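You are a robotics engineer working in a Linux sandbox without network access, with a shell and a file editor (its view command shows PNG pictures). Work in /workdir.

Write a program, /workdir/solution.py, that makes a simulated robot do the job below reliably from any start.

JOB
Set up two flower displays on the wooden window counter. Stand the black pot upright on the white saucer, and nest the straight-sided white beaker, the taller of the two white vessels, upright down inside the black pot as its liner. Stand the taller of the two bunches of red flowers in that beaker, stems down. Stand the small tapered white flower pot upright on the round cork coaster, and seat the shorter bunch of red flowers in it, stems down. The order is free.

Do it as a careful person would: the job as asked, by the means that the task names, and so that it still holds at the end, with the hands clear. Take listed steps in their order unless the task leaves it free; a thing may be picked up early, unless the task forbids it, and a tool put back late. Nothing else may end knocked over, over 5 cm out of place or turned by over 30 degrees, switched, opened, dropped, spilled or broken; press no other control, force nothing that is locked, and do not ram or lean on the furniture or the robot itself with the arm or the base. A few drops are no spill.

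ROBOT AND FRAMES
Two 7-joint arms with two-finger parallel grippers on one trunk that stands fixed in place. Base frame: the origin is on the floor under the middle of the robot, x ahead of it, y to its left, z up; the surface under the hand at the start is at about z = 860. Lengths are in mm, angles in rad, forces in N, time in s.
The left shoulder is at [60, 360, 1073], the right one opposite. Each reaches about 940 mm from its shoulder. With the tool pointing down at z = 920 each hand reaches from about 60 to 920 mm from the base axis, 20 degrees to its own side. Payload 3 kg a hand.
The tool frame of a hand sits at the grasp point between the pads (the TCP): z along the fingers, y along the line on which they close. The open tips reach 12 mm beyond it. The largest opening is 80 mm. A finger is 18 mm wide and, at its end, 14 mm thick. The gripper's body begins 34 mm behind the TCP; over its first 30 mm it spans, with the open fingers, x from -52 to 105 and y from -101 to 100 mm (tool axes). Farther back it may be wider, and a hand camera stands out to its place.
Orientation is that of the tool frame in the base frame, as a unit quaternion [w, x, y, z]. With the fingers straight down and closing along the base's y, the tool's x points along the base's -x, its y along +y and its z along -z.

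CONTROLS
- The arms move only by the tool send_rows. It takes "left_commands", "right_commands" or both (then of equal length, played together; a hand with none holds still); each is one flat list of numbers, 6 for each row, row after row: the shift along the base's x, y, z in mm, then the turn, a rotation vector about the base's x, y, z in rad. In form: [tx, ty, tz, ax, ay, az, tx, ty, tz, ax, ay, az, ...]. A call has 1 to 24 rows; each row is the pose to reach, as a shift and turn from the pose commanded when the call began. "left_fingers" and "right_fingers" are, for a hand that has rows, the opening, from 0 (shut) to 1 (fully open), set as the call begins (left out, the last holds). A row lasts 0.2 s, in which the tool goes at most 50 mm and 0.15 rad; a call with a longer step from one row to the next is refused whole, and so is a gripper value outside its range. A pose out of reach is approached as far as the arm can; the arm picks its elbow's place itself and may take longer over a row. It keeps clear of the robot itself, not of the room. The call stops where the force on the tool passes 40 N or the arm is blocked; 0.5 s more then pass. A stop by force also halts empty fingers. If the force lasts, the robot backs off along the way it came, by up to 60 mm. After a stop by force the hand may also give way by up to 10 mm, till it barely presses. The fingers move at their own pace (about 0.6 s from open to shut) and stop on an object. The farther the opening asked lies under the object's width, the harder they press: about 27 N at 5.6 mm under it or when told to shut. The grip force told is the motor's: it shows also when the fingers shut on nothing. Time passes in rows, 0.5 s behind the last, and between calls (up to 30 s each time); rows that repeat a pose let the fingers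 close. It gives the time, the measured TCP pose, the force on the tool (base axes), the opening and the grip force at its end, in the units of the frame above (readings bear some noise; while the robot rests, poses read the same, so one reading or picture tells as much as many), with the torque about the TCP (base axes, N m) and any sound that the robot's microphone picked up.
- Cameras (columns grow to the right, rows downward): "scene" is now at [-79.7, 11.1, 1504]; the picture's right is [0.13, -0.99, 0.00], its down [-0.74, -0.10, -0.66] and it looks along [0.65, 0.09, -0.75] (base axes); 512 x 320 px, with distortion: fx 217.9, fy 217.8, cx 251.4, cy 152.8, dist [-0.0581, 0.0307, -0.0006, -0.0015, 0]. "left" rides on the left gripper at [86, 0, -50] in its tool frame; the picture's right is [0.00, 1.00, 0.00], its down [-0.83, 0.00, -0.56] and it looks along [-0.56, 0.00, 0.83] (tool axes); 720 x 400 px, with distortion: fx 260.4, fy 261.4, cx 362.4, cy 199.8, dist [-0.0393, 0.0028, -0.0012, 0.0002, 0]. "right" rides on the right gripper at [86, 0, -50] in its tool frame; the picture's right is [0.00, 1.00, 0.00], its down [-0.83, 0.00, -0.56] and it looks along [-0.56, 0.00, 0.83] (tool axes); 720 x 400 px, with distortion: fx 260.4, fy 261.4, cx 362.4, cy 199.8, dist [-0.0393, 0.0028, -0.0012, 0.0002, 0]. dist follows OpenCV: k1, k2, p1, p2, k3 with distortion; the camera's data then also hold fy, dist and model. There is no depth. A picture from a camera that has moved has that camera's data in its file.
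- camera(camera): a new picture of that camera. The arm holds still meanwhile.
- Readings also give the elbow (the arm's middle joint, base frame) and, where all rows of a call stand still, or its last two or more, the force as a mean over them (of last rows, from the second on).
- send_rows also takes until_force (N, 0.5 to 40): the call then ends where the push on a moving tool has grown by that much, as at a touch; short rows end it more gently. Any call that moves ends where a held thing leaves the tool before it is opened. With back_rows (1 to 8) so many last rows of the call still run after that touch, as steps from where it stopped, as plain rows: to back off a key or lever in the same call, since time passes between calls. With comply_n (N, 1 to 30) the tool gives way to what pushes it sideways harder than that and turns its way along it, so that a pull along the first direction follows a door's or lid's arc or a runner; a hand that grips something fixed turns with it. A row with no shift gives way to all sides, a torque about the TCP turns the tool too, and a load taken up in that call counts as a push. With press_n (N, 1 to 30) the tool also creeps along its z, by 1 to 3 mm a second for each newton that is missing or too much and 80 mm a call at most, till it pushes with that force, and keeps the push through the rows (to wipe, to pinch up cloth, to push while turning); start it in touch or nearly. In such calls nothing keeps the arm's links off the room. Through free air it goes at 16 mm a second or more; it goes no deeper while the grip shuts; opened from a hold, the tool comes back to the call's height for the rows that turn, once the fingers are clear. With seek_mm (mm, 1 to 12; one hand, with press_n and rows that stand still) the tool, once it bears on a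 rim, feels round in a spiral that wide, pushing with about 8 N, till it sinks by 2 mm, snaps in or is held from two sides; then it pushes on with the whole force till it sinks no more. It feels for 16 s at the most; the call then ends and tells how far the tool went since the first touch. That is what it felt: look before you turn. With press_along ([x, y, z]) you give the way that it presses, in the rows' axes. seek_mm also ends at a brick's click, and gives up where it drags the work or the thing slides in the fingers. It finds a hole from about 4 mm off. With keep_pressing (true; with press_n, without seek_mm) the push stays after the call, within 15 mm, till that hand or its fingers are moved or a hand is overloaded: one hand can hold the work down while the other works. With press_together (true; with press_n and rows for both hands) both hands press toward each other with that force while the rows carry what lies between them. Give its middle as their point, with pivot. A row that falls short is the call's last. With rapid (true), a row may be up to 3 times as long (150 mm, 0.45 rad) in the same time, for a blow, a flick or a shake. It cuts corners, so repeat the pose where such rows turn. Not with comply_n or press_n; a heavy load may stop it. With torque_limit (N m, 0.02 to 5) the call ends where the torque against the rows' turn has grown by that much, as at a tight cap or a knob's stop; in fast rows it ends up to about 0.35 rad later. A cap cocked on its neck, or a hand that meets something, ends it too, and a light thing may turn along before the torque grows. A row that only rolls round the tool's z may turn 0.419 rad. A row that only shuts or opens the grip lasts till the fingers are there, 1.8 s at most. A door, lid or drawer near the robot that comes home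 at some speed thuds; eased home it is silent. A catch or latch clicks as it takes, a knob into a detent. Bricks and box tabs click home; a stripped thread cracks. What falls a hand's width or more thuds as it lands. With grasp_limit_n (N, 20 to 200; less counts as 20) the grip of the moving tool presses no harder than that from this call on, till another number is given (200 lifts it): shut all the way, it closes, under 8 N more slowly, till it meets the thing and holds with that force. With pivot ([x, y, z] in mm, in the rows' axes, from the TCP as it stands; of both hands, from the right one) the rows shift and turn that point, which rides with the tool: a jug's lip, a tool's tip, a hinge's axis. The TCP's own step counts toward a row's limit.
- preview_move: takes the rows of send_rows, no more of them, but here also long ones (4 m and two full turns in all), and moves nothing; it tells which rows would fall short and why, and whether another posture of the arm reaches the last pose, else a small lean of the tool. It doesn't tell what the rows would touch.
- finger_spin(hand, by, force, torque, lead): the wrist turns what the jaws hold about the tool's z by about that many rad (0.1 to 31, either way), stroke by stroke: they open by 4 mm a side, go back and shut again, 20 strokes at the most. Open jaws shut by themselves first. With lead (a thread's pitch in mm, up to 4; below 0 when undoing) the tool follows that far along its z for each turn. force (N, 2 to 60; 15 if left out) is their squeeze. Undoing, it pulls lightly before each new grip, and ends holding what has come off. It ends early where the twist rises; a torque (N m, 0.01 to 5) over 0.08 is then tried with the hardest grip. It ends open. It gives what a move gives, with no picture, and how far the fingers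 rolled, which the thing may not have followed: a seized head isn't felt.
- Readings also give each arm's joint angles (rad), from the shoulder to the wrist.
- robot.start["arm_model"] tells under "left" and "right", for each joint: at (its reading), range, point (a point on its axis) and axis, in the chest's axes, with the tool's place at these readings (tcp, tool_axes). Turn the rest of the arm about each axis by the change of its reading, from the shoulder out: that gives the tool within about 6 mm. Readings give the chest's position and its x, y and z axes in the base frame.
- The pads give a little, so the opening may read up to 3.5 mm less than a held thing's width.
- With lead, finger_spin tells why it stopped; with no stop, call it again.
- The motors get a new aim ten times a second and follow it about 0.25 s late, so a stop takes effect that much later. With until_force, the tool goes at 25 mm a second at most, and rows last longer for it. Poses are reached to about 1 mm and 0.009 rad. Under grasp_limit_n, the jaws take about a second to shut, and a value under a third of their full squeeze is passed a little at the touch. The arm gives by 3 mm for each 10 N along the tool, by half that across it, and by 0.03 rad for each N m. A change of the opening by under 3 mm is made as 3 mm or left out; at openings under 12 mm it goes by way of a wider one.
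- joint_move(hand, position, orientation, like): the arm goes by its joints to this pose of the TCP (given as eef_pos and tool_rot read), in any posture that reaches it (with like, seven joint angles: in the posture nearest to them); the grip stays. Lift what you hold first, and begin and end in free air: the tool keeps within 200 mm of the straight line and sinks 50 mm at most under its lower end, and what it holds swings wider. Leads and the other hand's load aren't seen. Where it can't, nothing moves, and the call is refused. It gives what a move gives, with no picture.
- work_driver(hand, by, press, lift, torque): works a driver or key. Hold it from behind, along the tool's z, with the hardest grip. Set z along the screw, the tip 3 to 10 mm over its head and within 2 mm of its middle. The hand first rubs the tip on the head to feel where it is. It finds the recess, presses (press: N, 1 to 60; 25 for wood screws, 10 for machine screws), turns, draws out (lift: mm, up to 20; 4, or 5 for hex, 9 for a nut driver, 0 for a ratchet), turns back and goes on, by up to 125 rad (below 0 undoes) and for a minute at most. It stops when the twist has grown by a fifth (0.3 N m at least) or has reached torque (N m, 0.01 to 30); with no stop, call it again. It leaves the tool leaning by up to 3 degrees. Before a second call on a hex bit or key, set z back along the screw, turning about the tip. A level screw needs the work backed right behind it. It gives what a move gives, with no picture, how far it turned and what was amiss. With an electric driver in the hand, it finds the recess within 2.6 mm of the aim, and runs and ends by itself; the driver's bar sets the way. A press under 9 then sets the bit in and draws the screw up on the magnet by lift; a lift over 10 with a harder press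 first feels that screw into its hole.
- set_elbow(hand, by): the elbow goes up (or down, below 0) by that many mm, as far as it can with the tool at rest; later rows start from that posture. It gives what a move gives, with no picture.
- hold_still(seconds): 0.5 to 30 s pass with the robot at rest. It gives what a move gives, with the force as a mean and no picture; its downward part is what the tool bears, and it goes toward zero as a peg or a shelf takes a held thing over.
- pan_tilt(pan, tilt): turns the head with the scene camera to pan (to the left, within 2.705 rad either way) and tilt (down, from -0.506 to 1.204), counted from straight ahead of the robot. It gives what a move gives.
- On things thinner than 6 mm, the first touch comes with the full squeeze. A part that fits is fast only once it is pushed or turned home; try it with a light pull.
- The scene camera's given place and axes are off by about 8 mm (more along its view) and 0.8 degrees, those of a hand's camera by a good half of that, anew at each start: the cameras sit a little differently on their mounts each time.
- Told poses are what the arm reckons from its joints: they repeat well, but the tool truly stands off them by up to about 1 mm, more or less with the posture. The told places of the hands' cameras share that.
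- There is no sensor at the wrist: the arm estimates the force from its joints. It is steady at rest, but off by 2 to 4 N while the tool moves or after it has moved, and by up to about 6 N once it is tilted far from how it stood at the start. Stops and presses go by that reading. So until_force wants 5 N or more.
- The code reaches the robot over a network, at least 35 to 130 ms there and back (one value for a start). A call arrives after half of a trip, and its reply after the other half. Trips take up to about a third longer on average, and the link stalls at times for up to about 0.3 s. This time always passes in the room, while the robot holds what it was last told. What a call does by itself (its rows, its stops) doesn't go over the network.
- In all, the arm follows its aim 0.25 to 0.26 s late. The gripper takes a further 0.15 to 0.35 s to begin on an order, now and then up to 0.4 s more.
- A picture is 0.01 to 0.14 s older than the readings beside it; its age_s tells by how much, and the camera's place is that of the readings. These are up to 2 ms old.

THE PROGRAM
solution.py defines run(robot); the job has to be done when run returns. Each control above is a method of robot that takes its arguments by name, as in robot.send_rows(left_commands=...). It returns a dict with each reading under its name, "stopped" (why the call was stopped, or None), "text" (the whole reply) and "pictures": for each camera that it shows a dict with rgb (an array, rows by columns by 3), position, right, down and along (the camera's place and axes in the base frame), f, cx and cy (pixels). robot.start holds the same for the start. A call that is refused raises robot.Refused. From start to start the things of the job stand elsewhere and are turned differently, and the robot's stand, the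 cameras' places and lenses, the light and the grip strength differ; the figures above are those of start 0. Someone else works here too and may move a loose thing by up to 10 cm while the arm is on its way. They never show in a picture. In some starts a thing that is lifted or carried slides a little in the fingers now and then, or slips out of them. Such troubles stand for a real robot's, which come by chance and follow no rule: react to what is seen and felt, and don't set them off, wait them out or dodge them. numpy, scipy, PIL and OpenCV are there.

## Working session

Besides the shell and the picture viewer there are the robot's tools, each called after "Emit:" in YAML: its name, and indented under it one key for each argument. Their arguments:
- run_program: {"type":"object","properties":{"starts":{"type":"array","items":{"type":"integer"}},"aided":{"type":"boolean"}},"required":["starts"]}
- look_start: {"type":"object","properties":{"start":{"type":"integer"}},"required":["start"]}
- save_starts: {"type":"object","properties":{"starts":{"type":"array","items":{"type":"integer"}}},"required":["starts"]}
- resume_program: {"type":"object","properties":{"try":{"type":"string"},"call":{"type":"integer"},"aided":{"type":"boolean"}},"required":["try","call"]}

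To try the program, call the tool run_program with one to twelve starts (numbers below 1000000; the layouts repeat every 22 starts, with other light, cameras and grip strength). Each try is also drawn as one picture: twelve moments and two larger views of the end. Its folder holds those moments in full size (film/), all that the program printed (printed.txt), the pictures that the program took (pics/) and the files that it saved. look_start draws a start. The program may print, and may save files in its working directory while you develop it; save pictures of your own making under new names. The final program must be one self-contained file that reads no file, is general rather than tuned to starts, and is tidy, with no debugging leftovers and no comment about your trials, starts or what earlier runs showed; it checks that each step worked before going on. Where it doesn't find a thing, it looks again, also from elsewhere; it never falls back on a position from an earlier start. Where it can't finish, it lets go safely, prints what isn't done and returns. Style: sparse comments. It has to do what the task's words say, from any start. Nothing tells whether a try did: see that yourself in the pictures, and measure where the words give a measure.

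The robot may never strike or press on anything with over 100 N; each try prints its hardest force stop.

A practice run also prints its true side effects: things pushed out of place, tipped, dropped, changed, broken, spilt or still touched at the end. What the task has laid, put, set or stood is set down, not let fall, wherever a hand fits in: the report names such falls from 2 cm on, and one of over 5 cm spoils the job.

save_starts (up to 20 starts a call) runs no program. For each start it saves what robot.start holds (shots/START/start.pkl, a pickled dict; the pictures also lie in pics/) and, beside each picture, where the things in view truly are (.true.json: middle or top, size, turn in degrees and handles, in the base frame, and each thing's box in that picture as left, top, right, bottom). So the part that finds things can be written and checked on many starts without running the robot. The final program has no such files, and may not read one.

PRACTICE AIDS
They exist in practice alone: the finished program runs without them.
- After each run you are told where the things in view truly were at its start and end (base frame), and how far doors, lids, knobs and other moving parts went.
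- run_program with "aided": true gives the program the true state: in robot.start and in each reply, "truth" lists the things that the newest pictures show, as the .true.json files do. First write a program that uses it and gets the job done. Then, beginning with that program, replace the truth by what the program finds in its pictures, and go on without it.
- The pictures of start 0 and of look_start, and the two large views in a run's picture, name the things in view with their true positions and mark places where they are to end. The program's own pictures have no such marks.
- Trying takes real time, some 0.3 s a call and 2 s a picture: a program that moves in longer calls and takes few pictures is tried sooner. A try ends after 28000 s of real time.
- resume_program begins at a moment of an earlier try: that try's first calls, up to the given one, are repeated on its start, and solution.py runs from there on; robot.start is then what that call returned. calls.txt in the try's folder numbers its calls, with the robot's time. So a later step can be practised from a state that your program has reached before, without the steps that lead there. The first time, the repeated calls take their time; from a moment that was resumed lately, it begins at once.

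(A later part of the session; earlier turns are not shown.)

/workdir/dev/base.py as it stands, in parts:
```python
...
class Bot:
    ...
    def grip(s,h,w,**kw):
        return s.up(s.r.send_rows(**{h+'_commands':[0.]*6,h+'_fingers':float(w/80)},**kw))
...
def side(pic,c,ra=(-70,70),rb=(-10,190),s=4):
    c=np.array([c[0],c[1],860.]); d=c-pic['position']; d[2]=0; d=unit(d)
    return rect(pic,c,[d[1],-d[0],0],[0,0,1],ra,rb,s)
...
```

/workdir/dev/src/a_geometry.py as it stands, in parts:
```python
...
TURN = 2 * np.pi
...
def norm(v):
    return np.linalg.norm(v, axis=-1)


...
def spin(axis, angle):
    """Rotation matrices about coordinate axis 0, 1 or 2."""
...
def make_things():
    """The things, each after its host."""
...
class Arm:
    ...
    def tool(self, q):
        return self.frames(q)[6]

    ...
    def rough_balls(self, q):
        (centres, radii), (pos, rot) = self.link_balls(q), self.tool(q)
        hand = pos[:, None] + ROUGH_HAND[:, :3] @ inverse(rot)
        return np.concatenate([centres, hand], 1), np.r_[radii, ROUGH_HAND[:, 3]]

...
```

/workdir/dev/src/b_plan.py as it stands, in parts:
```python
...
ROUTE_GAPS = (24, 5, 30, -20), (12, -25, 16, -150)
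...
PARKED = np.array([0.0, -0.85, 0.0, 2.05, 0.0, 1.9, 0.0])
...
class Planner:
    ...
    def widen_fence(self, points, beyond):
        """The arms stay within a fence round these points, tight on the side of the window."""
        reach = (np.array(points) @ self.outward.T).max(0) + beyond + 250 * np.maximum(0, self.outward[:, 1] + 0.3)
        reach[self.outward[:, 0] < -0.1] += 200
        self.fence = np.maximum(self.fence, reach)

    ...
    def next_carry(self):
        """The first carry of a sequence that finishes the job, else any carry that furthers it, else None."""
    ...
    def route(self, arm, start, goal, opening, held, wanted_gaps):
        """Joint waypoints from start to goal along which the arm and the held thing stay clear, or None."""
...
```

View /workdir/runs/024_start7013/film.png

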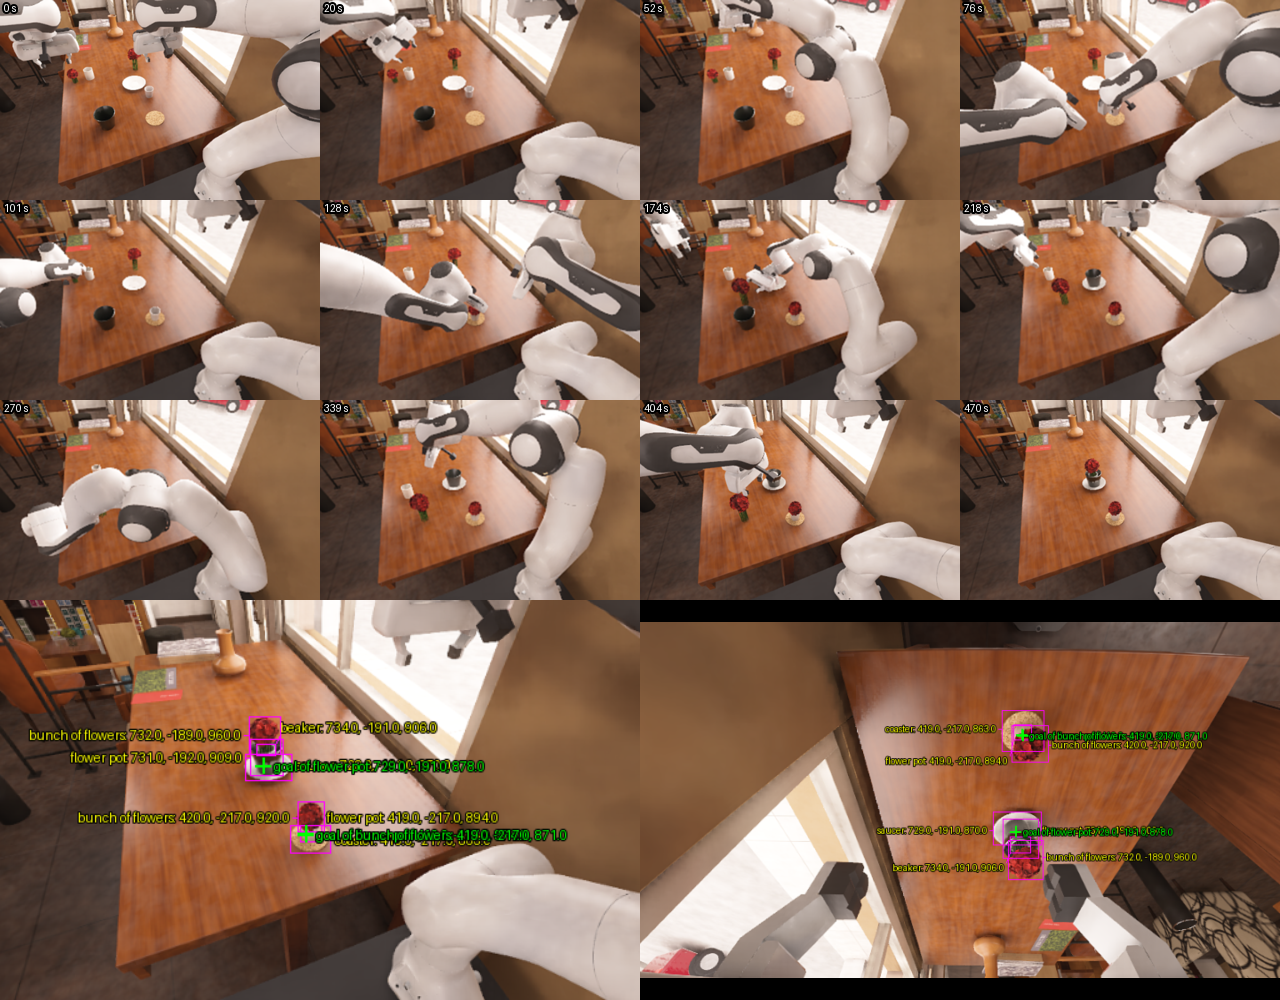

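```bash
cd /workdir && for s in 124 7013; do echo == $s; ls runs/024_start$s/pics | grep -v json | tr '\n' ' '; echo; done; awk '{printf "%s:%s:%s ", $1,$2,$4}' runs/024_start124/calls.txt | fold -w 220; echo; awk '$2>190&&$2<340{printf "%s:%s:%s ", $1,$2,$4}' runs/024_start7013/calls.txt | fold -w 220
```

```text
== 124
000_left.png 000_right.png 000_scene.png 003_scene.png 007_left.png 010_left.png 016_left.png 020_left.png 028_right.png 031_right.png 036_right.png 040_right.png 046_right.png 049_right.png 051_right.png 055_right.png 063_right.png 064_left.png 066_right.png 067_left.png 074_right.png 076_left.png 083_left.png 085_left.png 088_left.png 091_left.png 097_left.png 098_right.png 100_left.png 101_right.png 109_left.png 110_right.png 115_left.png 118_left.png 120_left.png 127_left.png 131_left.png 132_scene.png 138_right.png 145_left.png 147_left.png 150_left.png 153_left.png 159_left.png 160_right.png 162_left.png 163_right.png 171_left.png 172_right.png 180_left.png 182_left.png 185_left.png 188_left.png 196_left.png 197_right.png 199_left.png 200_right.png 207_left.png 208_right.png 216_left.png 218_left.png 221_left.png 224_left.png 233_left.png 234_right.png 236_left.png 237_right.png 246_left.png 247_right.png 252_left.png 255_left.png 256_scene.png 
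== 7013
000_left.png 000_right.png 000_scene.png 003_scene.png 007_left.png 011_left.png 017_left.png 021_left.png 027_right.png 029_right.png 032_right.png 035_right.png 043_right.png 045_right.png 048_right.png 051_right.png 056_right.png 057_left.png 059_right.png 060_left.png 068_right.png 069_left.png 077_left.png 079_left.png 082_left.png 085_left.png 092_left.png 094_right.png 096_left.png 097_right.png 105_left.png 106_right.png 115_right.png 117_right.png 120_right.png 123_right.png 131_right.png 132_left.png 134_right.png 135_left.png 142_right.png 143_left.png 154_right.png 156_right.png 158_right.png 162_right.png 168_right.png 169_left.png 172_right.png 173_left.png 179_right.png 180_left.png 186_left.png 188_left.png 190_left.png 197_left.png 200_left.png 201_scene.png 211_right.png 213_right.png 215_right.png 218_right.png 224_right.png 225_left.png 227_right.png 228_left.png 235_right.png 236_left.png 244_left.png 246_left.png 249_left.png 252_left.png 259_left.png 260_right.png 262_left.png 263_right.png 270_left.png 271_right.png 279_right.png 281_right.png 283_right.png 286_right.png 292_right.png 293_left.png 295_right.png 296_left.png 303_right.png 305_left.png 313_right.png 320_left.png 324_left.png 325_scene.png 331_right.png 333_right.png 335_right.png 338_right.png 345_right.png 346_left.png 348_right.png 349_left.png 358_right.png 359_left.png 366_right.png 369_right.png 370_scene.png 
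1:2.2:joint_move 2:4.3:joint_move 3:4.4:camera 4:9.0:joint_move 5:11.0:joint_move 6:11.1:camera 7:12.9:joint_move 8:14.6:joint_move 9:14.7:camera 10:16.4:joint_move 11:18.0:joint_move 12:19.6:joint_move 13:21.3:joint_mov
e 14:21.3:camera 15:23.2:joint_move 16:25.1:joint_move 17:25.1:camera 18:26.9:joint_move 19:28.5:joint_move 20:30.2:joint_move 21:32.5:joint_move 22:34.8:joint_move 23:34.9:camera 24:36.5:joint_move 25:38.1:joint_move 26
:38.2:camera 27:40.1:joint_move 28:41.8:joint_move 29:43.4:joint_move 30:43.5:camera 31:45.3:joint_move 32:47.2:joint_move 33:47.2:camera 34:57.2:send_rows 35:58.8:joint_move 36:60.4:joint_move 37:62.0:joint_move 38:62.1
:camera 39:63.0:send_rows 40:63.1:camera 41:67.6:send_rows 42:67.7:camera 43:69.3:send_rows 44:71.1:send_rows 45:71.2:camera 46:73.5:joint_move 47:74.4:joint_move 48:76.2:joint_move 49:77.8:joint_move 50:79.5:joint_move 
51:79.5:camera 52:79.6:camera 53:80.5:send_rows 54:80.6:camera 55:80.7:camera 56:81.6:send_rows 57:84.0:send_rows 58:86.8:send_rows 59:88.1:send_rows 60:91.7:send_rows 61:91.8:camera 62:91.9:camera 63:94.2:joint_move 64:
95.8:joint_move 65:97.3:send_rows 66:99.0:joint_move 67:100.7:joint_move 68:100.8:camera 69:101.6:send_rows 70:101.7:camera 71:105.8:send_rows 72:105.8:camera 73:107.0:send_rows 74:108.8:send_rows 75:108.9:camera 76:110.
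6:joint_move 77:112.2:joint_move 78:114.2:joint_move 79:115.9:joint_move 80:116.0:camera 81:116.1:camera 82:117.0:send_rows 83:117.1:camera 84:117.2:camera 85:118.0:send_rows 86:120.4:send_rows 87:123.2:send_rows 88:124.
4:send_rows 89:127.6:send_rows 90:127.7:camera 91:127.8:camera 92:129.9:joint_move 93:131.7:joint_move 94:132.9:send_rows 95:134.3:joint_move 96:134.3:camera 97:135.2:send_rows 98:135.3:camera 99:139.3:send_rows 100:139.
4:camera 101:140.6:send_rows 102:141.6:send_rows 103:144.9:send_rows 104:146.7:joint_move 105:148.4:send_rows 106:148.5:camera 107:150.1:joint_move 108:151.5:joint_move 109:151.6:camera 110:151.7:camera 111:157.1:joint_m
ove 112:159.2:joint_move 113:161.1:joint_move 114:163.0:joint_move 115:163.0:camera 116:167.5:joint_move 117:170.0:joint_move 118:171.6:send_rows 119:173.2:joint_move 120:174.9:joint_move 121:175.0:camera 122:175.8:send_
rows 123:175.9:camera 124:179.9:send_rows 125:180.0:camera 126:185.6:send_rows 127:187.4:send_rows 128:187.4:camera 129:189.7:joint_move 130:191.4:joint_move 131:193.8:joint_move 132:195.4:joint_move 133:195.4:camera 134
:195.5:camera 135:196.4:send_rows 136:196.5:camera 137:196.6:camera 138:197.5:send_rows 139:202.9:send_rows 140:204.7:send_rows 141:207.4:send_rows 142:208.8:send_rows 143:212.2:send_rows 144:212.2:camera 145:212.3:camer
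a 146:214.1:joint_move 147:215.7:joint_move 148:217.5:send_rows 149:219.0:joint_move 150:220.6:joint_move 151:222.1:joint_move 152:222.2:camera 153:223.1:send_rows 154:223.1:camera 155:227.4:send_rows 156:227.4:camera 15
7:229.1:send_rows 158:230.9:send_rows 159:231.0:camera 160:232.0:joint_move 161:233.9:joint_move 162:235.9:joint_move 163:236.8:joint_move 164:238.8:joint_move 165:240.6:joint_move 166:240.7:camera 167:240.8:camera 168:2
41.6:send_rows 169:241.7:camera 170:241.8:camera 171:242.7:send_rows 172:247.3:send_rows 173:250.0:send_rows 174:251.2:send_rows 175:254.8:send_rows 176:254.9:camera 177:255.0:camera 178:256.8:joint_move 179:258.6:joint_
move 180:259.4:send_rows 181:260.9:joint_move 182:262.5:joint_move 183:264.0:joint_move 184:265.3:joint_move 185:265.4:camera 186:266.2:send_rows 187:266.3:camera 188:270.2:send_rows 189:270.2:camera 190:271.8:send_rows 
191:273.6:send_rows 192:273.7:camera 193:275.5:joint_move 194:277.2:joint_move 195:278.9:joint_move 196:279.9:joint_move 197:281.6:joint_move 198:283.2:joint_move 199:284.8:joint_move 200:284.9:camera 201:285.0:camera 20
2:285.9:send_rows 203:285.9:camera 204:286.1:camera 205:286.9:send_rows 206:292.3:send_rows 207:293.1:send_rows 208:296.2:send_rows 209:296.9:send_rows 210:298.5:send_rows 211:301.7:send_rows 212:301.8:camera 213:301.9:c
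amera 214:303.6:joint_move 215:305.2:joint_move 216:306.7:joint_move 217:308.4:joint_move 218:308.5:camera 219:310.0:joint_move 220:311.5:joint_move 221:311.6:camera 222:311.7:camera 223:314.1:joint_move 224:315.7:joint_
move 
132:191.0:send_rows 133:191.1:camera 134:192.3:send_rows 135:194.1:send_rows 136:194.2:camera 137:195.8:joint_move 138:198.1:joint_move 139:199.9:joint_move 140:201.8:joint_move 141:203.7:joint_move 142:203.8:camera 143:
203.9:camera 144:205.1:send_rows 145:205.2:camera 146:205.3:camera 147:206.2:send_rows 148:208.2:send_rows 149:211.0:send_rows 150:212.2:send_rows 151:215.4:send_rows 152:215.5:camera 153:215.6:camera 154:217.6:joint_mov
e 155:219.5:joint_move 156:220.9:send_rows 157:222.9:joint_move 158:223.0:camera 159:223.8:send_rows 160:223.9:camera 161:228.0:send_rows 162:228.1:camera 163:229.3:send_rows 164:230.5:send_rows 165:233.9:send_rows 166:2
35.7:joint_move 167:237.1:send_rows 168:237.2:camera 169:238.8:joint_move 170:240.3:joint_move 171:240.4:camera 172:240.5:camera 173:245.3:joint_move 174:247.6:joint_move 175:249.2:joint_move 176:250.4:send_rows 177:252.
4:joint_move 178:254.2:joint_move 179:256.1:joint_move 180:257.1:joint_move 181:257.2:camera 182:258.2:send_rows 183:258.3:camera 184:262.1:send_rows 185:262.2:camera 186:264.0:send_rows 187:265.8:send_rows 188:265.9:cam
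era 189:267.0:joint_move 190:269.8:joint_move 191:271.6:joint_move 192:273.5:joint_move 193:273.6:camera 194:273.6:camera 195:274.5:send_rows 196:274.6:camera 197:274.7:camera 198:275.6:send_rows 199:278.0:send_rows 200:
280.9:send_rows 201:282.0:send_rows 202:285.2:send_rows 203:285.3:camera 204:285.4:camera 205:289.5:joint_move 206:291.0:joint_move 207:292.7:joint_move 208:294.3:joint_move 209:295.1:send_rows 210:296.9:joint_move 211:2
98.6:joint_move 212:298.6:camera 213:299.5:send_rows 214:299.7:camera 215:304.3:send_rows 216:304.4:camera 217:306.1:send_rows 218:308.6:send_rows 219:308.7:camera 220:310.6:joint_move 221:312.3:joint_move 222:314.3:join
t_move 223:315.5:joint_move 224:317.2:joint_move 225:318.9:joint_move 226:318.9:camera 227:319.1:camera 228:320.1:send_rows 229:320.2:camera 230:320.2:camera 231:321.1:send_rows 232:321.9:send_rows 233:324.3:send_rows 23
4:325.5:send_rows 235:329.1:send_rows 236:329.2:camera 237:329.3:camera 238:332.0:joint_move 239:333.8:joint_move 240:335.6:joint_move 241:337.6:joint_move 242:338.9:send_rows 
```

```bash
cd /workdir && python - <<'E'
from PIL import Image
fs=['runs/024_start124/pics/120_left.png','runs/024_start124/pics/127_left.png','runs/024_start7013/pics/190_left.png','runs/024_start7013/pics/197_left.png']
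im=Image.new('RGB',(1440,800))
for i,f in enumerate(fs): im.paste(Image.open(f),((i%2)*720,(i//2)*400))
im.save('dev/m.png')
E
ls runs/024_start131/pics | grep -v json | tr '\n' ' '; awk '{printf "%s:%s:%s ", $1,$2,$4}' runs/024_start131/calls.txt | sed 's/joint_move/J/g;s/send_rows/R/g;s/camera/C/g' | fold -w 220
```

```text
000_left.png 000_right.png 000_scene.png 003_scene.png 007_left.png 010_left.png 017_left.png 020_left.png 027_right.png 029_right.png 031_right.png 035_right.png 040_right.png 042_right.png 045_right.png 048_right.png 055_right.png 056_left.png 058_right.png 059_left.png 066_right.png 067_left.png 076_right.png 079_right.png 081_right.png 085_right.png 091_right.png 092_left.png 094_right.png 095_left.png 103_right.png 104_left.png 110_right.png 112_right.png 114_right.png 118_right.png 124_right.png 125_left.png 127_right.png 128_left.png 136_right.png 137_left.png 143_left.png 146_left.png 148_left.png 151_left.png 162_left.png 163_right.png 165_left.png 166_right.png 173_left.png 174_right.png 185_right.png 187_right.png 189_right.png 193_right.png 211_right.png 214_right.png 215_scene.png 222_right.png 224_right.png 227_right.png 230_right.png 235_right.png 236_left.png 238_right.png 239_left.png 247_right.png 248_left.png 253_right.png 256_right.png 257_scene.png 1:1.7:J 2:3.5:J 3:3.5:C 4:8.1:J 5:10.0:J 6:10.0:C 7:11.6:J 8:13.2:J 9:13.3:C 10:15.2:J 11:17.1:J 12:18.9:J 13:20.9:J 14:20.9:C 15:22.5:J 16:24.1:J 17:24.1:C 18:26.7:J 19:28.6:J 20:30.6:J 21:32.4:J 22:32.4:C 23:34.5:J 24:
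34.6:C 25:36.5:J 26:36.6:C 27:38.3:J 28:39.9:J 29:40.0:C 30:51.6:R 31:53.1:J 32:54.5:J 33:54.5:C 34:55.3:R 35:55.4:C 36:59.8:R 37:59.9:C 38:61.8:R 39:63.6:R 40:63.6:C 41:65.4:J 42:67.8:J 43:69.4:J 44:71.0:J 45:71.0:C 46:
71.1:C 47:72.0:R 48:72.0:C 49:72.1:C 50:73.0:R 51:75.5:R 52:78.0:R 53:79.1:R 54:82.9:R 55:82.9:C 56:83.0:C 57:85.9:J 58:87.6:J 59:90.0:J 60:91.5:R 61:93.0:J 62:94.6:J 63:94.6:C 64:95.5:R 65:95.5:C 66:99.5:R 67:99.6:C 68:
100.7:R 69:102.5:R 70:102.5:C 71:104.1:J 72:105.1:J 73:107.9:J 74:109.9:J 75:110.0:C 76:110.0:C 77:110.9:R 78:111.0:C 79:111.0:C 80:111.9:R 81:114.3:R 82:116.8:R 83:118.0:R 84:121.1:R 85:121.2:C 86:121.2:C 87:124.0:J 88:
126.0:J 89:127.2:R 90:128.7:J 91:128.7:C 92:129.5:R 93:129.6:C 94:133.6:R 95:133.6:C 96:139.2:R 97:140.9:R 98:141.0:C 99:142.8:J 100:143.7:J 101:146.1:J 102:147.8:J 103:147.8:C 104:147.9:C 105:148.8:R 106:148.8:C 107:148
.9:C 108:149.8:R 109:155.1:R 110:156.9:R 111:159.6:R 112:161.9:R 113:165.0:R 114:165.1:C 115:165.2:C 116:167.8:J 117:169.6:J 118:171.1:R 119:173.1:J 120:173.2:C 121:174.2:R 122:174.2:C 123:178.7:R 124:178.8:C 125:180.5:R
 126:182.2:R 127:182.3:C 128:183.3:J 129:184.7:J 130:185.8:J 131:189.2:J 132:190.9:J 133:192.5:J 134:194.2:J 135:195.9:R 136:196.0:C 137:196.1:C 138:197.4:R 139:197.4:C 140:197.5:C 141:198.8:R 142:203.4:R 143:206.0:R 144
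:207.1:R 145:210.7:R 146:210.7:C 147:210.8:C 148:212.9:J 149:215.0:J 150:215.8:R 151:217.7:J 152:219.5:J 153:221.1:J 154:222.7:J 155:224.2:J 156:225.3:J 157:225.3:C 158:226.3:R 159:226.4:C 160:230.2:R 161:230.3:C 162:231
.7:R 163:233.4:R 164:233.4:C 165:234.9:J 166:237.1:J 167:240.0:J 168:241.9:J 169:243.7:J 170:244.6:J 171:248.3:R 172:249.9:R 173:252.9:R 174:254.0:J 175:255.4:J 176:256.8:J 177:258.4:J 178:259.9:J 179:260.0:C 180:261.8:J
 181:263.5:J 182:263.6:C 183:263.6:C 184:266.6:R 185:268.5:J 186:270.4:J 187:272.1:J 188:273.8:J 189:275.5:J 190:275.6:C 191:276.4:R 192:276.4:C 193:280.2:R 194:280.3:C 195:281.7:R 196:283.4:R 197:283.5:C 198:285.1:J 199
:285.9:J 200:288.0:J 201:290.2:J 202:290.2:C 203:290.3:C 204:291.2:R 205:291.2:C 206:291.3:C 207:292.1:R 208:297.5:R 209:300.7:R 210:301.4:R 211:303.2:R 212:306.3:R 213:306.4:C 214:306.5:C 215:309.5:J 216:311.5:J 217:313
.3:J 218:313.3:C 219:314.9:J 220:316.5:J 221:316.5:C 222:316.6:C 223:318.5:J 224:320.3:J 
```

View /workdir/dev/m.png

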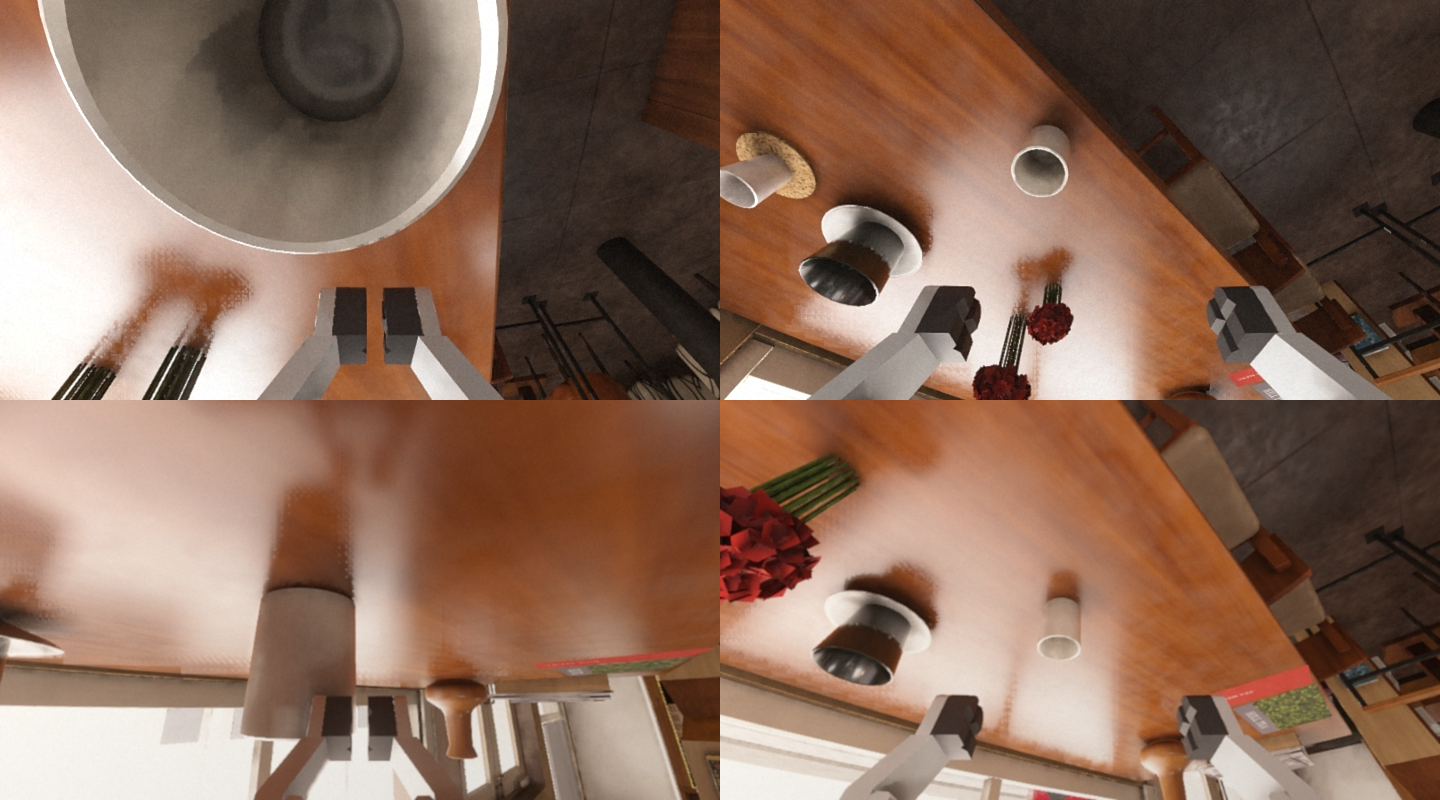

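```bash
cd /workdir && cat dev/tplan.py; cat dev/spy.py | head -150; ls dev
```

```text
import sys,pickle,time,json; sys.path.insert(0,'/workdir/dev')
import base
for f in('a_geometry','b_plan'): exec(open(f'/workdir/dev/src/{f}.py').read())
NM={'pot':'black pot','small':'small pot','tall':'tall bunch','short':'short bunch'}
np.set_printoptions(precision=2,suppress=True,linewidth=170)
for s in map(int,sys.argv[1:]):
    st=pickle.load(open(f'/workdir/shots/{s}/start.pkl','rb')); T={}
    for c in('scene','left','right'): T.update(base.things(json.load(open(f'/workdir/shots/{s}/pics/000_{c}.true.json'))['things']))
    things=make_things(); th={t.name:t for t in things}; arms=[Arm(st,h) for h in('left','right')]
    for n,t in T.items():
        o=th[NM.get(n,n)]; o.pos=np.array([*t['centre'][:2],860.]); o.rot=spin(2,np.radians(t['yaw']))
    def RT(*a): return next(filter(None,(P.route(*(a+(None,))[:5],g) for g in ROUTE_GAPS)),None)
    if len(T)<7: print(s,'missing'); continue
    P=Planner(arms,things); P.widen_fence([t.pos for t in things],175); P.widen_fence([a.shoulder for a in arms]+[a.tool(PARKED)[0][0] for a in arms],160)
    P.counter=np.array([t.pos[:2] for t in things])
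    out=[]
    for k in range(9):
        if all(t.done for t in things): break
        t0=time.time(); p=P.next_carry()
        if p is None: out.append('STUCK'); break
        a=p.arm; o=p.thing; r0=RT(a,PARKED,p.approach[0],p.grip.free)
        o.pos=o.pos+a.tool(p.lift[-1])[0][0]-a.tool(p.lift[0])[0][0]
        r1=RT(a,p.lift[-1],p.descent[0],p.grip.free,o)
        o.pos=p.goal; o.rot=a.tool(p.descent[-1])[1][0]@p.grip.rot.T
        r2=RT(a,p.retreat[-1],PARKED,p.grip.free)
        out.append('%s%s %s c%.1f l%.0f r%s%s%s %ds/%d'%(o.name[:5],'' if p.host else '*',a.side[0],p.cost,np.degrees(np.arccos(-p.grip.rot[2,2])),*[len(r) if r else 'X' for r in(r0,r1,r2)],time.time()-t0,len(P.known_plans)))
    print(s,' | '.join(out),flush=True)


# ---- development harness: logs estimates against the truth
import sys,pickle,time as _time; sys.path.insert(0,'/workdir/dev')
import base as _base
_run=run
def run(robot):
    NM={'pot':'black pot','small':'small pot','tall':'tall bunch','short':'short bunch'}
    sys.stdout=open('log.txt','w',buffering=1)
    np.set_printoptions(precision=1,suppress=True,linewidth=170)
    if 'arm_model' not in robot.start or len(robot.start.get('pictures',{}))<3:
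        robot.start['pictures']={c:robot.camera(camera=c)['pictures'][c] for c in('scene','left','right')}
        robot.start.setdefault('arm_model',pickle.load(open('/workdir/shots/0/start.pkl','rb'))['arm_model'])
    TR={}; J=[None]; rec=[]; t00=_time.time()
    def truth(r,c=''):
        for n,t in _base.things(r.get('truth') or []).items():
            n=NM.get(n,n); held=J[0] and J[0].hands.held
            if n in TR and not(held and held.name==n) and norm(np.subtract(t['centre'],TR[n]['centre']))>11:
                print('   !!MOVED',n,TR[n]['centre'],t['centre'],'tilt',t['tilt'],c,r.get('clock'))
            TR[n]=t
    truth(robot.start)
    def err(t):
        if t.pos is None: return 'none'
        if t.name not in TR: return str(t.middle)
        T=TR[t.name]; s='%s lean %.0f/%.0f'%(t.middle-T['centre'],np.degrees(t.lean),T['tilt'])
        if not t.round and t.lean<.5: s+=' yaw %.0f'%((np.degrees(np.arctan2(t.rot[1,0],t.rot[0,0]))-T['yaw']+90)%180-90)
        return s
    def wrap(cls,name,after):
        f=getattr(cls,name)
        def g(self,*a,**k):
            t0=_time.time(); r=f(self,*a,**k); after(self,r,_time.time()-t0,*a,**k); return r
        setattr(cls,name,g)
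    wrap(Job,'__init__',lambda s,r,dt,*a:J.__setitem__(0,s))
    def called(s,r,dt,c,**k):
        truth(r,c)
        if r.get('stopped') and 'as much as was asked' not in r['stopped']: print('   !!STOP',c,r['stopped'][:140])
        if 'hook' in globals(): hook(J[0],c,k,r)
    wrap(Hands,'call',called)
    wrap(Hands,'line',lambda s,r,dt,arm,pos,*a,**k:r and print('      stop',r[:60],'left',pos-s.tool(arm)[0],'F',s.state[arm.side+'_wrist_force']) if norm(pos-s.tool(arm)[0])>17 or (r and 'asked' not in r) else 0)
    wrap(Planner,'route',lambda s,r,dt,*a:(r is None or dt>2.5) and print('      !route',a[0].side,r and len(r),a[-1],'%.0fs'%dt))
    def inhand():
        h=J[0].hands; p,r=h.tool(h.holder); return 'inhand %s'%((np.array(TR[h.held.name]['centre'])-p)@r) if h.held.name in TR else ''
    def viewed(s,v,dt,name,picture=None):
        p=dict(v.picture); p['rgb']=cv2.imencode('.png',p['rgb'])[1]; h=s.hands
        rec.append(dict(name=name,pic=p,truth=dict(TR),state={k:x for k,x in h.state.items() if k not in('pictures','truth')},held=h.held and h.held.name,
            est={t.name:(t.pos,t.rot) for t in s.planner.things},cams={n:c.error for n,c in s.cameras.items()}))
        v.index=len(rec)-1
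    wrap(Eyes,'view',viewed)
    idx=lambda views:[v.index for v in views]
    wrap(Eyes,'find_all',lambda s,r,dt,views:print('find_all %d views %.0fs'%(len(views),dt),*['\n     %-11s %s %s'%(t.name,err(t),t.pos is not None and '%.2f(%.1f)'%s.shows(t,views)) for t in s.planner.things],'\n    ',[c.error*[1,1,1,57,57,57] for c in s.cameras.values()]))
    wrap(Eyes,'locate',lambda s,r,dt,t,views:print('    locate',t.name,r,err(t),'%.2f(%.1f)'%s.shows(t,views),idx(views)))
    wrap(Eyes,'search',lambda s,r,dt,t,views,spots,may_lie=True,least=0:may_lie and print('    !search',t.name,r if not least else 'kept' if not r else 'BEATEN',err(t),len(spots),'%.0fs'%dt,idx(views)))
    wrap(Eyes,'refit_held',lambda s,r,dt,views:print('    held',s.hands.held.name,err(s.hands.held),*['%.2f(%.1f)'%s.shows(s.hands.held,[v]) for v in views],idx(views),inhand()))
    wrap(Planner,'next_carry',lambda s,p,dt:print('PLAN',p and '%s -> %s %s cost %.1f lean %.0f'%(p.thing.name,p.host.name if p.host else p.goal,p.arm.side,p.cost,np.degrees(np.arccos(-p.grip.rot[2,2]))),'%.0fs'%dt,'clock',J[0].hands.state['clock']))
    wrap(Job,'take',lambda s,r,dt:print('    taken w',s.hands.opening(s.plan.arm),err(s.plan.thing),inhand()))
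    wrap(Job,'lower',lambda s,r,dt:print('    lowered',r,'above %.1f'%(s.plan.thing.pos[2]-s.plan.goal[2]),err(s.plan.thing)))
    wrap(Job,'replan_set_down',lambda s,r,dt,*a:print('    !replanned',s.plan.goal))
    wrap(Job,'review',lambda s,r,dt,*a:print('  reviewed %.0fs'%dt))
    try: _run(robot)
    finally:
        print('END real %.0fs'%(_time.time()-t00),{n:(t['centre'],t['tilt']) for n,t in TR.items()})
        pickle.dump(rec,open('rec.pkl','wb'))
__pycache__
base.py
col.py
drop.py
ed.py
hands0.png
hands1.png
hull_short.pkl
hull_tall.pkl
kin.py
m.png
m2.png
m_beaker.png
m_black.png
m_saucer.png
m_short.png
m_small.png
m_tall.png
mk.sh
mont.py
o.txt
o1.txt
o2.txt
ov.py
phys.py
phys2.py
phys3.py
rlib.py
scenes0.png
scenes1.png
spy.py
src
src_v020
src_v021
src_v022
sum.sh
t1.py
t10.py
t11.py
t12.py
t13.py
t14.py
t15.py
t2.py
t3.py
t4.py
t5.py
t6.py
t7.py
t8.py
t9.py
tmem.py
tplan.py
vlib.py
```

```bash
cd /workdir && cat > dev/tplan2.py <<'E'
import sys,pickle,time,json; sys.path.insert(0,'/workdir/dev')
import base
for f in('a_geometry','b_plan'): exec(open(f'/workdir/dev/src/{f}.py').read())
NM={'pot':'black pot','small':'small pot','tall':'tall bunch','short':'short bunch'}
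np.set_printoptions(precision=0,suppress=True,linewidth=170)
def load(s):
    st=pickle.load(open(f'/workdir/shots/{s}/start.pkl','rb')); T={}
    for c in('scene','left','right'): T.update(base.things(json.load(open(f'/workdir/shots/{s}/pics/000_{c}.true.json'))['things']))
    return st,{NM.get(n,n):t for n,t in T.items()}
L=[load(s) for s in range(22)]; L=[l for l in L if len(l[1])==7]
SH=np.array([[60,360],[60,-360]])
far={n:max(norm(SH-l[1][n]['centre'][:2]).min() for l in L) for n in L[0][1]}
def layout(seed):
    rng=np.random.default_rng(seed); st,T=L[seed%len(L)]
    things=make_things()
    while True:
        c=np.mean([t['centre'][:2] for t in T.values()],0); R=spin(2,rng.normal(0,.12))[:2,:2]; d=rng.normal(0,35,2)
        for o in things:
            o.pos=np.r_[c+d+R@(T[o.name]['centre'][:2]-c)+rng.normal(0,45,2),860.]; o.rot=spin(2,rng.uniform(0,TURN))
        if all(norm(a.pos-b.pos)>a.radius+b.radius+22 for a,b in combinations(things,2)) and all(norm(SH-o.pos[:2]).min()<far[o.name]+10 and o.pos[0]>280 for o in things): return st,things
if __name__=='__main__':
  print(len(L),far)
  for s in range(int(sys.argv[1]),int(sys.argv[2])):
    st,things=layout(s); arms=[Arm(st,h) for h in('left','right')]
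    first={t.name:t.pos[:2] for t in things}
    def RT(*a): return next(filter(None,(P.route(*(a+(None,))[:5],g) for g in ROUTE_GAPS)),None)
    P=Planner(arms,things); P.widen_fence([t.pos for t in things],175)
    for a in arms:
        c,r=a.rough_balls(PARKED); P.widen_fence(c[0,r<70],100)
        c,r=a.rough_balls(np.array(st[a.side+'_joint angles'])); P.widen_fence(c[0,r<70],100)
    P.counter=np.array([t.pos[:2] for t in things])
    out=[]
    for k in range(10):
        if all(t.done for t in things): break
        t0=time.time(); p=P.next_carry()
        if p is None: out.append('STUCK '+str([t.name for t in things if not t.done])+str(first)); break
        a=p.arm; o=p.thing; r0=RT(a,PARKED,p.approach[0],p.grip.free)
        o.pos=o.pos+a.tool(p.lift[-1])[0][0]-a.tool(p.lift[0])[0][0]
        r1=RT(a,p.lift[-1],p.descent[0],p.grip.free,o)
        o.pos=p.goal; o.rot=a.tool(p.descent[-1])[1][0]@p.grip.rot.T
        r2=RT(a,p.retreat[-1],PARKED,p.grip.free)
        out.append('%s%s %s c%.0f r%s%s%s %ds'%(o.name[:5],'' if p.host else '*',a.side[0],p.cost,*[len(r) if r else 'X' for r in(r0,r1,r2)],time.time()-t0))
    print(s,' | '.join(out),flush=True)
E
export OMP_NUM_THREADS=1; (timeout 560 python dev/tplan2.py 0 60 > dev/o1.txt 2>&1 &); timeout 560 python dev/tplan2.py 60 120 > dev/o2.txt 2>&1; sleep 3; wc -l dev/o1.txt dev/o2.txt; head -1 dev/o1.txt; grep -h 'STUCK\|X\|Error' dev/o1.txt dev/o2.txt | cut -c1-600
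```

```text
   61 dev/o1.txt
   46 dev/o2.txt
  107 total
22 {'black pot': np.float64(707.9237247048583), 'saucer': np.float64(866.5806367557493), 'beaker': np.float64(893.6777942860615), 'tall bunch': np.float64(935.1203131148419), 'small pot': np.float64(897.597905523403), 'coaster': np.float64(580.2732115133354), 'short bunch': np.float64(920.6915878838038)}
39 small r c0 r111 28s | black r c0 r111 28s | short l c3 r131 14s | STUCK ['beaker', 'tall bunch']{'saucer': array([ 777., -269.]), 'coaster': array([ 432., -274.]), 'small pot': array([ 581., -259.]), 'black pot': array([451., -21.]), 'beaker': array([899.,  92.]), 'short bunch': array([886., 201.]), 'tall bunch': array([ 928., -291.])}
74 small l c1 r111 33s | black r c0 r131 31s | beake l c0 r121 31s | short l c3 r121 2s | STUCK ['tall bunch']{'saucer': array([681., 202.]), 'coaster': array([ 601., -136.]), 'small pot': array([846.,  33.]), 'black pot': array([291., 288.]), 'beaker': array([466., 311.]), 'short bunch': array([979., 399.]), 'tall bunch': array([979., 141.])}
```

```bash
cd /workdir && cat > dev/t16.py <<'E'
import sys; sys.path.insert(0,'/workdir/dev')
from tplan2 import *
s=int(sys.argv[1])
st,things=layout(s); arms=[Arm(st,h) for h in('left','right')]
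P=Planner(arms,things); P.widen_fence([t.pos for t in things],175)
for a in arms:
    c,r=a.rough_balls(PARKED); P.widen_fence(c[0,r<70],100)
    c,r=a.rough_balls(np.array(st[a.side+'_joint angles'])); P.widen_fence(c[0,r<70],100)
P.counter=np.array([t.pos[:2] for t in things])
f=P.carry
def g(thing,spot=None):
    r=f(thing,spot); print('  ',P.margin,thing.name,thing.pos[:2],'->',spot,r and '%s %.1f'%(r.arm.side,r.cost),[t.name for t in things if t.host and t.done]); return r
for k in range(10):
    if all(t.done for t in things): break
    P.carry=g if k in map(int,sys.argv[2:]) else f
    p=P.next_carry(); print('PLAN',p and (p.thing.name,p.goal),len(P.known_plans))
    if p is None: break
    p.thing.pos=p.goal; p.thing.rot=p.arm.tool(p.descent[-1])[1][0]@p.grip.rot.T
E
export OMP_NUM_THREADS=1; python dev/t16.py 39 0 3 > dev/o1.txt; wc -l dev/o1.txt; grep -v "small pot.*-> None\|short.*-> None" dev/o1.txt | cut -c1-150 | head -150
```

```text
190 dev/o1.txt
   11.0 black pot [451. -21.] -> None right 0.2 ['small pot']
   11.0 beaker [899.  92.] -> None None ['small pot', 'black pot']
   11.0 beaker [899.  92.] -> None None ['small pot', 'black pot', 'short bunch']
   11.0 black pot [451. -21.] -> None right 0.2 ['small pot', 'short bunch']
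   11.0 black pot [451. -21.] -> None right 0.2 []
   11.0 beaker [899.  92.] -> None None ['black pot']
   11.0 beaker [899.  92.] -> [568. -57. 860.] left 1.6 ['small pot', 'black pot', 'short bunch']
   11.0 beaker [568. -57.] -> None right 0.1 ['small pot', 'black pot', 'short bunch']
   11.0 tall bunch [ 928. -291.] -> None None ['small pot', 'black pot', 'beaker', 'short bunch']
   11.0 beaker [899.  92.] -> [468. -17. 860.] left 1.8 ['small pot', 'black pot', 'short bunch']
   11.0 beaker [468. -17.] -> None right 0.2 ['small pot', 'black pot', 'short bunch']
   11.0 beaker [899.  92.] -> [648.   3. 860.] left 1.5 ['small pot', 'black pot', 'short bunch']
   11.0 beaker [648.   3.] -> None right 0.1 ['small pot', 'black pot', 'short bunch']
   11.0 beaker [899.  92.] -> [568. -57. 860.] left 3.0 ['small pot', 'black pot']
   11.0 beaker [568. -57.] -> None right 0.1 ['small pot', 'black pot']
   11.0 tall bunch [ 928. -291.] -> None None ['small pot', 'black pot', 'beaker']
   11.0 beaker [899.  92.] -> [468. -17. 860.] left 3.2 ['small pot', 'black pot']
   11.0 beaker [468. -17.] -> None right 0.2 ['small pot', 'black pot']
   11.0 beaker [899.  92.] -> [648.   3. 860.] left 2.9 ['small pot', 'black pot']
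   11.0 beaker [648.   3.] -> None right 0.1 ['small pot', 'black pot']
   11.0 beaker [899.  92.] -> [668.   3. 860.] left 1.5 ['small pot', 'short bunch']
   11.0 black pot [451. -21.] -> None right 0.2 ['small pot', 'short bunch']
   11.0 beaker [668.   3.] -> None right 0.1 ['small pot', 'black pot', 'short bunch']
   11.0 beaker [899.  92.] -> [708. 103. 860.] left 1.5 ['small pot', 'short bunch']
   11.0 black pot [451. -21.] -> None right 0.2 ['small pot', 'short bunch']
   11.0 beaker [708. 103.] -> None right 0.4 ['small pot', 'black pot', 'short bunch']
   11.0 beaker [899.  92.] -> [808. 143. 860.] left 1.3 ['small pot', 'short bunch']
   11.0 black pot [451. -21.] -> None right 0.2 ['small pot', 'short bunch']
   11.0 beaker [808. 143.] -> None right 2.2 ['small pot', 'black pot', 'short bunch']
   11.0 beaker [899.  92.] -> [668.   3. 860.] left 2.9 ['small pot']
   11.0 black pot [451. -21.] -> None right 0.2 ['small pot']
   11.0 beaker [668.   3.] -> None right 0.1 ['small pot', 'black pot']
   11.0 beaker [899.  92.] -> [708. 103. 860.] left 2.9 ['small pot']
   11.0 black pot [451. -21.] -> None right 0.2 ['small pot']
   11.0 beaker [708. 103.] -> None right 0.4 ['small pot', 'black pot']
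   11.0 beaker [899.  92.] -> [768.  23. 860.] left 2.7 ['small pot']
   11.0 black pot [451. -21.] -> None right 0.2 ['small pot']
   11.0 beaker [768.  23.] -> None right 0.3 ['small pot', 'black pot']
   11.0 beaker [768.  23.] -> None right 0.3 ['small pot', 'black pot', 'short bunch']
   11.0 black pot [451. -21.] -> None right 0.2 ['small pot', 'short bunch']
   11.0 beaker [899.  92.] -> [568. -57. 860.] left 3.0 ['black pot']
   11.0 beaker [568. -57.] -> None right 0.1 ['black pot']
   11.0 tall bunch [ 928. -291.] -> None None ['black pot', 'beaker']
   11.0 beaker [899.  92.] -> [468. -17. 860.] left 3.2 ['black pot']
   11.0 beaker [468. -17.] -> None right 0.2 ['black pot']
   11.0 beaker [899.  92.] -> [648.   3. 860.] left 2.9 ['black pot']
   11.0 beaker [648.   3.] -> None right 0.1 ['black pot']
   11.0 beaker [899.  92.] -> [668.   3. 860.] left 2.9 []
   11.0 black pot [451. -21.] -> None right 0.2 []
   11.0 beaker [668.   3.] -> None right 0.1 ['black pot']
   11.0 beaker [899.  92.] -> [708. 103. 860.] left 2.9 []
   11.0 black pot [451. -21.] -> None right 0.2 []
   11.0 beaker [708. 103.] -> None right 0.4 ['black pot']
   11.0 beaker [899.  92.] -> [768.  23. 860.] left 2.7 []
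   11.0 black pot [451. -21.] -> None right 0.2 []
   11.0 beaker [768.  23.] -> None right 0.3 ['black pot']
   11.0 short bunch [886. 201.] -> [568. -57. 860.] left 2.9 ['small pot', 'black pot']
   11.0 beaker [899.  92.] -> None None ['small pot', 'black pot']
   11.0 short bunch [886. 201.] -> [468. -17. 860.] left 3.0 ['small pot', 'black pot']
   11.0 beaker [899.  92.] -> None None ['small pot', 'black pot']
   11.0 short bunch [886. 201.] -> [648.   3. 860.] left 2.9 ['small pot', 'black pot']
   11.0 beaker [899.  92.] -> None None ['small pot', 'black pot']
   11.0 short bunch [886. 201.] -> [668.   3. 860.] left 2.9 ['small pot']
   11.0 black pot [451. -21.] -> None right 0.2 ['small pot']
   11.0 beaker [899.  92.] -> None None ['small pot', 'black pot']
   11.0 short bunch [886. 201.] -> [708. 103. 860.] left 2.9 ['small pot']
   11.0 black pot [451. -21.] -> None right 0.2 ['small pot']
   11.0 beaker [899.  92.] -> None None ['small pot', 'black pot']
   11.0 short bunch [886. 201.] -> [608. -97. 860.] left 2.9 ['small pot']
   11.0 black pot [451. -21.] -> None right 0.2 ['small pot']
   11.0 beaker [899.  92.] -> None None ['small pot', 'black pot']
   11.0 short bunch [886. 201.] -> [568. -57. 860.] left 2.9 ['black pot']
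   11.0 beaker [899.  92.] -> None None ['black pot']
   11.0 short bunch [886. 201.] -> [468. -17. 860.] left 3.0 ['black pot']
   11.0 beaker [899.  92.] -> None None ['black pot']
   11.0 short bunch [886. 201.] -> [648.   3. 860.] left 2.9 ['black pot']
   11.0 beaker [899.  92.] -> None None ['black pot']
   11.0 short bunch [886. 201.] -> [668.   3. 860.] left 2.9 []
   11.0 black pot [451. -21.] -> None right 0.2 []
   11.0 beaker [899.  92.] -> None None ['black pot']
   11.0 short bunch [886. 201.] -> [708. 103. 860.] left 2.9 []
   11.0 black pot [451. -21.] -> None right 0.2 []
   11.0 beaker [899.  92.] -> None None ['black pot']
   11.0 short bunch [886. 201.] -> [608. -97. 860.] left 2.9 []
   11.0 black pot [451. -21.] -> None right 0.2 []
   11.0 beaker [899.  92.] -> None None ['black pot']
   6.0 black pot [451. -21.] -> None right 0.2 ['small pot']
   6.0 beaker [899.  92.] -> None None ['small pot', 'black pot']
   6.0 beaker [899.  92.] -> None None ['small pot', 'black pot', 'short bunch']
   6.0 black pot [451. -21.] -> None right 0.2 ['small pot', 'short bunch']
   6.0 black pot [451. -21.] -> None right 0.2 []
   6.0 beaker [899.  92.] -> None None ['black pot']
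   6.0 tall bunch [ 928. -291.] -> [568. -57. 860.] None ['small pot', 'black pot', 'short bunch']
   6.0 tall bunch [ 928. -291.] -> [468. -17. 860.] None ['small pot', 'black pot', 'short bunch']
   6.0 tall bunch [ 928. -291.] -> [648.   3. 860.] None ['small pot', 'black pot', 'short bunch']
   6.0 tall bunch [ 928. -291.] -> [568. -57. 860.] None ['small pot', 'black pot']
   6.0 tall bunch [ 928. -291.] -> [468. -17. 860.] None ['small pot', 'black pot']
   6.0 tall bunch [ 928. -291.] -> [648.   3. 860.] None ['small pot', 'black pot']
   6.0 tall bunch [ 928. -291.] -> [668.   3. 860.] right 2.1 ['small pot', 'short bunch']
   6.0 black pot [451. -21.] -> None right 0.2 ['small pot', 'short bunch']
   6.0 beaker [899.  92.] -> None None ['small pot', 'black pot', 'short bunch']
   6.0 tall bunch [ 928. -291.] -> [708. 103. 860.] right 2.1 ['small pot', 'short bunch']
   6.0 black pot [451. -21.] -> None right 0.2 ['small pot', 'short bunch']
   6.0 beaker [899.  92.] -> None None ['small pot', 'black pot', 'short bunch']
PLAN ('small pot', array([ 432., -274.,  866.])) 150
PLAN ('black pot', array([ 777., -269.,  866.])) 150
PLAN ('short bunch', array([ 432., -274.,  871.])) 150
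   11.0 beaker [899.  92.] -> None None ['small pot', 'black pot', 'short bunch']
   11.0 beaker [899.  92.] -> [568. -57. 860.] left 1.6 ['small pot', 'black pot', 'short bunch']
   11.0 beaker [568. -57.] -> None right 0.1 ['small pot', 'black pot', 'short bunch']
   11.0 tall bunch [ 928. -291.] -> None None ['small pot', 'black pot', 'beaker', 'short bunch']
   11.0 beaker [899.  92.] -> [468. -17. 860.] left 1.8 ['small pot', 'black pot', 'short bunch']
   11.0 beaker [468. -17.] -> None right 0.2 ['small pot', 'black pot', 'short bunch']
   11.0 beaker [899.  92.] -> [648.   3. 860.] left 1.5 ['small pot', 'black pot', 'short bunch']
   11.0 beaker [648.   3.] -> None right 0.1 ['small pot', 'black pot', 'short bunch']
   11.0 tall bunch [ 928. -291.] -> [568. -57. 860.] None ['small pot', 'black pot', 'short bunch']
   11.0 tall bunch [ 928. -291.] -> [468. -17. 860.] None ['small pot', 'black pot', 'short bunch']
   11.0 tall bunch [ 928. -291.] -> [648.   3. 860.] None ['small pot', 'black pot', 'short bunch']
   6.0 beaker [899.  92.] -> None None ['small pot', 'black pot', 'short bunch']
   6.0 tall bunch [ 928. -291.] -> [568. -57. 860.] None ['small pot', 'black pot', 'short bunch']
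   6.0 tall bunch [ 928. -291.] -> [468. -17. 860.] None ['small pot', 'black pot', 'short bunch']
   6.0 tall bunch [ 928. -291.] -> [648.   3. 860.] None ['small pot', 'black pot', 'short bunch']
   6.0 beaker [899.  92.] -> [568. -57. 860.] left 1.6 ['small pot', 'black pot', 'short bunch']
   6.0 beaker [568. -57.] -> None right 0.1 ['small pot', 'black pot', 'short bunch']
   6.0 tall bunch [ 928. -291.] -> None None ['small pot', 'black pot', 'beaker', 'short bunch']
   6.0 beaker [899.  92.] -> [468. -17. 860.] left 1.8 ['small pot', 'black pot', 'short bunch']
   6.0 beaker [468. -17.] -> None right 0.2 ['small pot', 'black pot', 'short bunch']
   6.0 beaker [899.  92.] -> [648.   3. 860.] left 1.5 ['small pot', 'black pot', 'short bunch']
   6.0 beaker [648.   3.] -> None right 0.1 ['small pot', 'black pot', 'short bunch']
   6.0 tall bunch [ 928. -291.] -> [568. -57. 860.] None ['small pot', 'black pot', 'beaker', 'short bunch']
   6.0 tall bunch [ 928. -291.] -> [468. -17. 860.] None ['small pot', 'black pot', 'beaker', 'short bunch']
   6.0 tall bunch [ 928. -291.] -> [648.   3. 860.] None ['small pot', 'black pot', 'beaker', 'short bunch']
   6.0 tall bunch [ 928. -291.] -> [708. 103. 860.] None ['small pot', 'black pot', 'short bunch']
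   6.0 tall bunch [ 928. -291.] -> [808. 143. 860.] None ['small pot', 'black pot', 'short bunch']
   6.0 tall bunch [ 928. -291.] -> [768.  23. 860.] None ['small pot', 'black pot', 'short bunch']
   6.0 tall bunch [ 928. -291.] -> [668.   3. 860.] None ['small pot', 'black pot', 'short bunch']
   6.0 tall bunch [ 928. -291.] -> [708. 103. 860.] None ['small pot', 'black pot', 'short bunch']
   6.0 tall bunch [ 928. -291.] -> [808. 143. 860.] None ['small pot', 'black pot', 'short bunch']
   6.0 tall bunch [ 928. -291.] -> [468. -37. 860.] None ['small pot', 'black pot', 'short bunch']
   6.0 tall bunch [ 928. -291.] -> [788. 143. 860.] None ['small pot', 'black pot', 'short bunch']
   6.0 tall bunch [ 928. -291.] -> [ 588. -137.  860.] None ['small pot', 'black pot', 'short bunch']
   6.0 beaker [899.  92.] -> None None ['small pot', 'black pot', 'short bunch']
PLAN None 34
```

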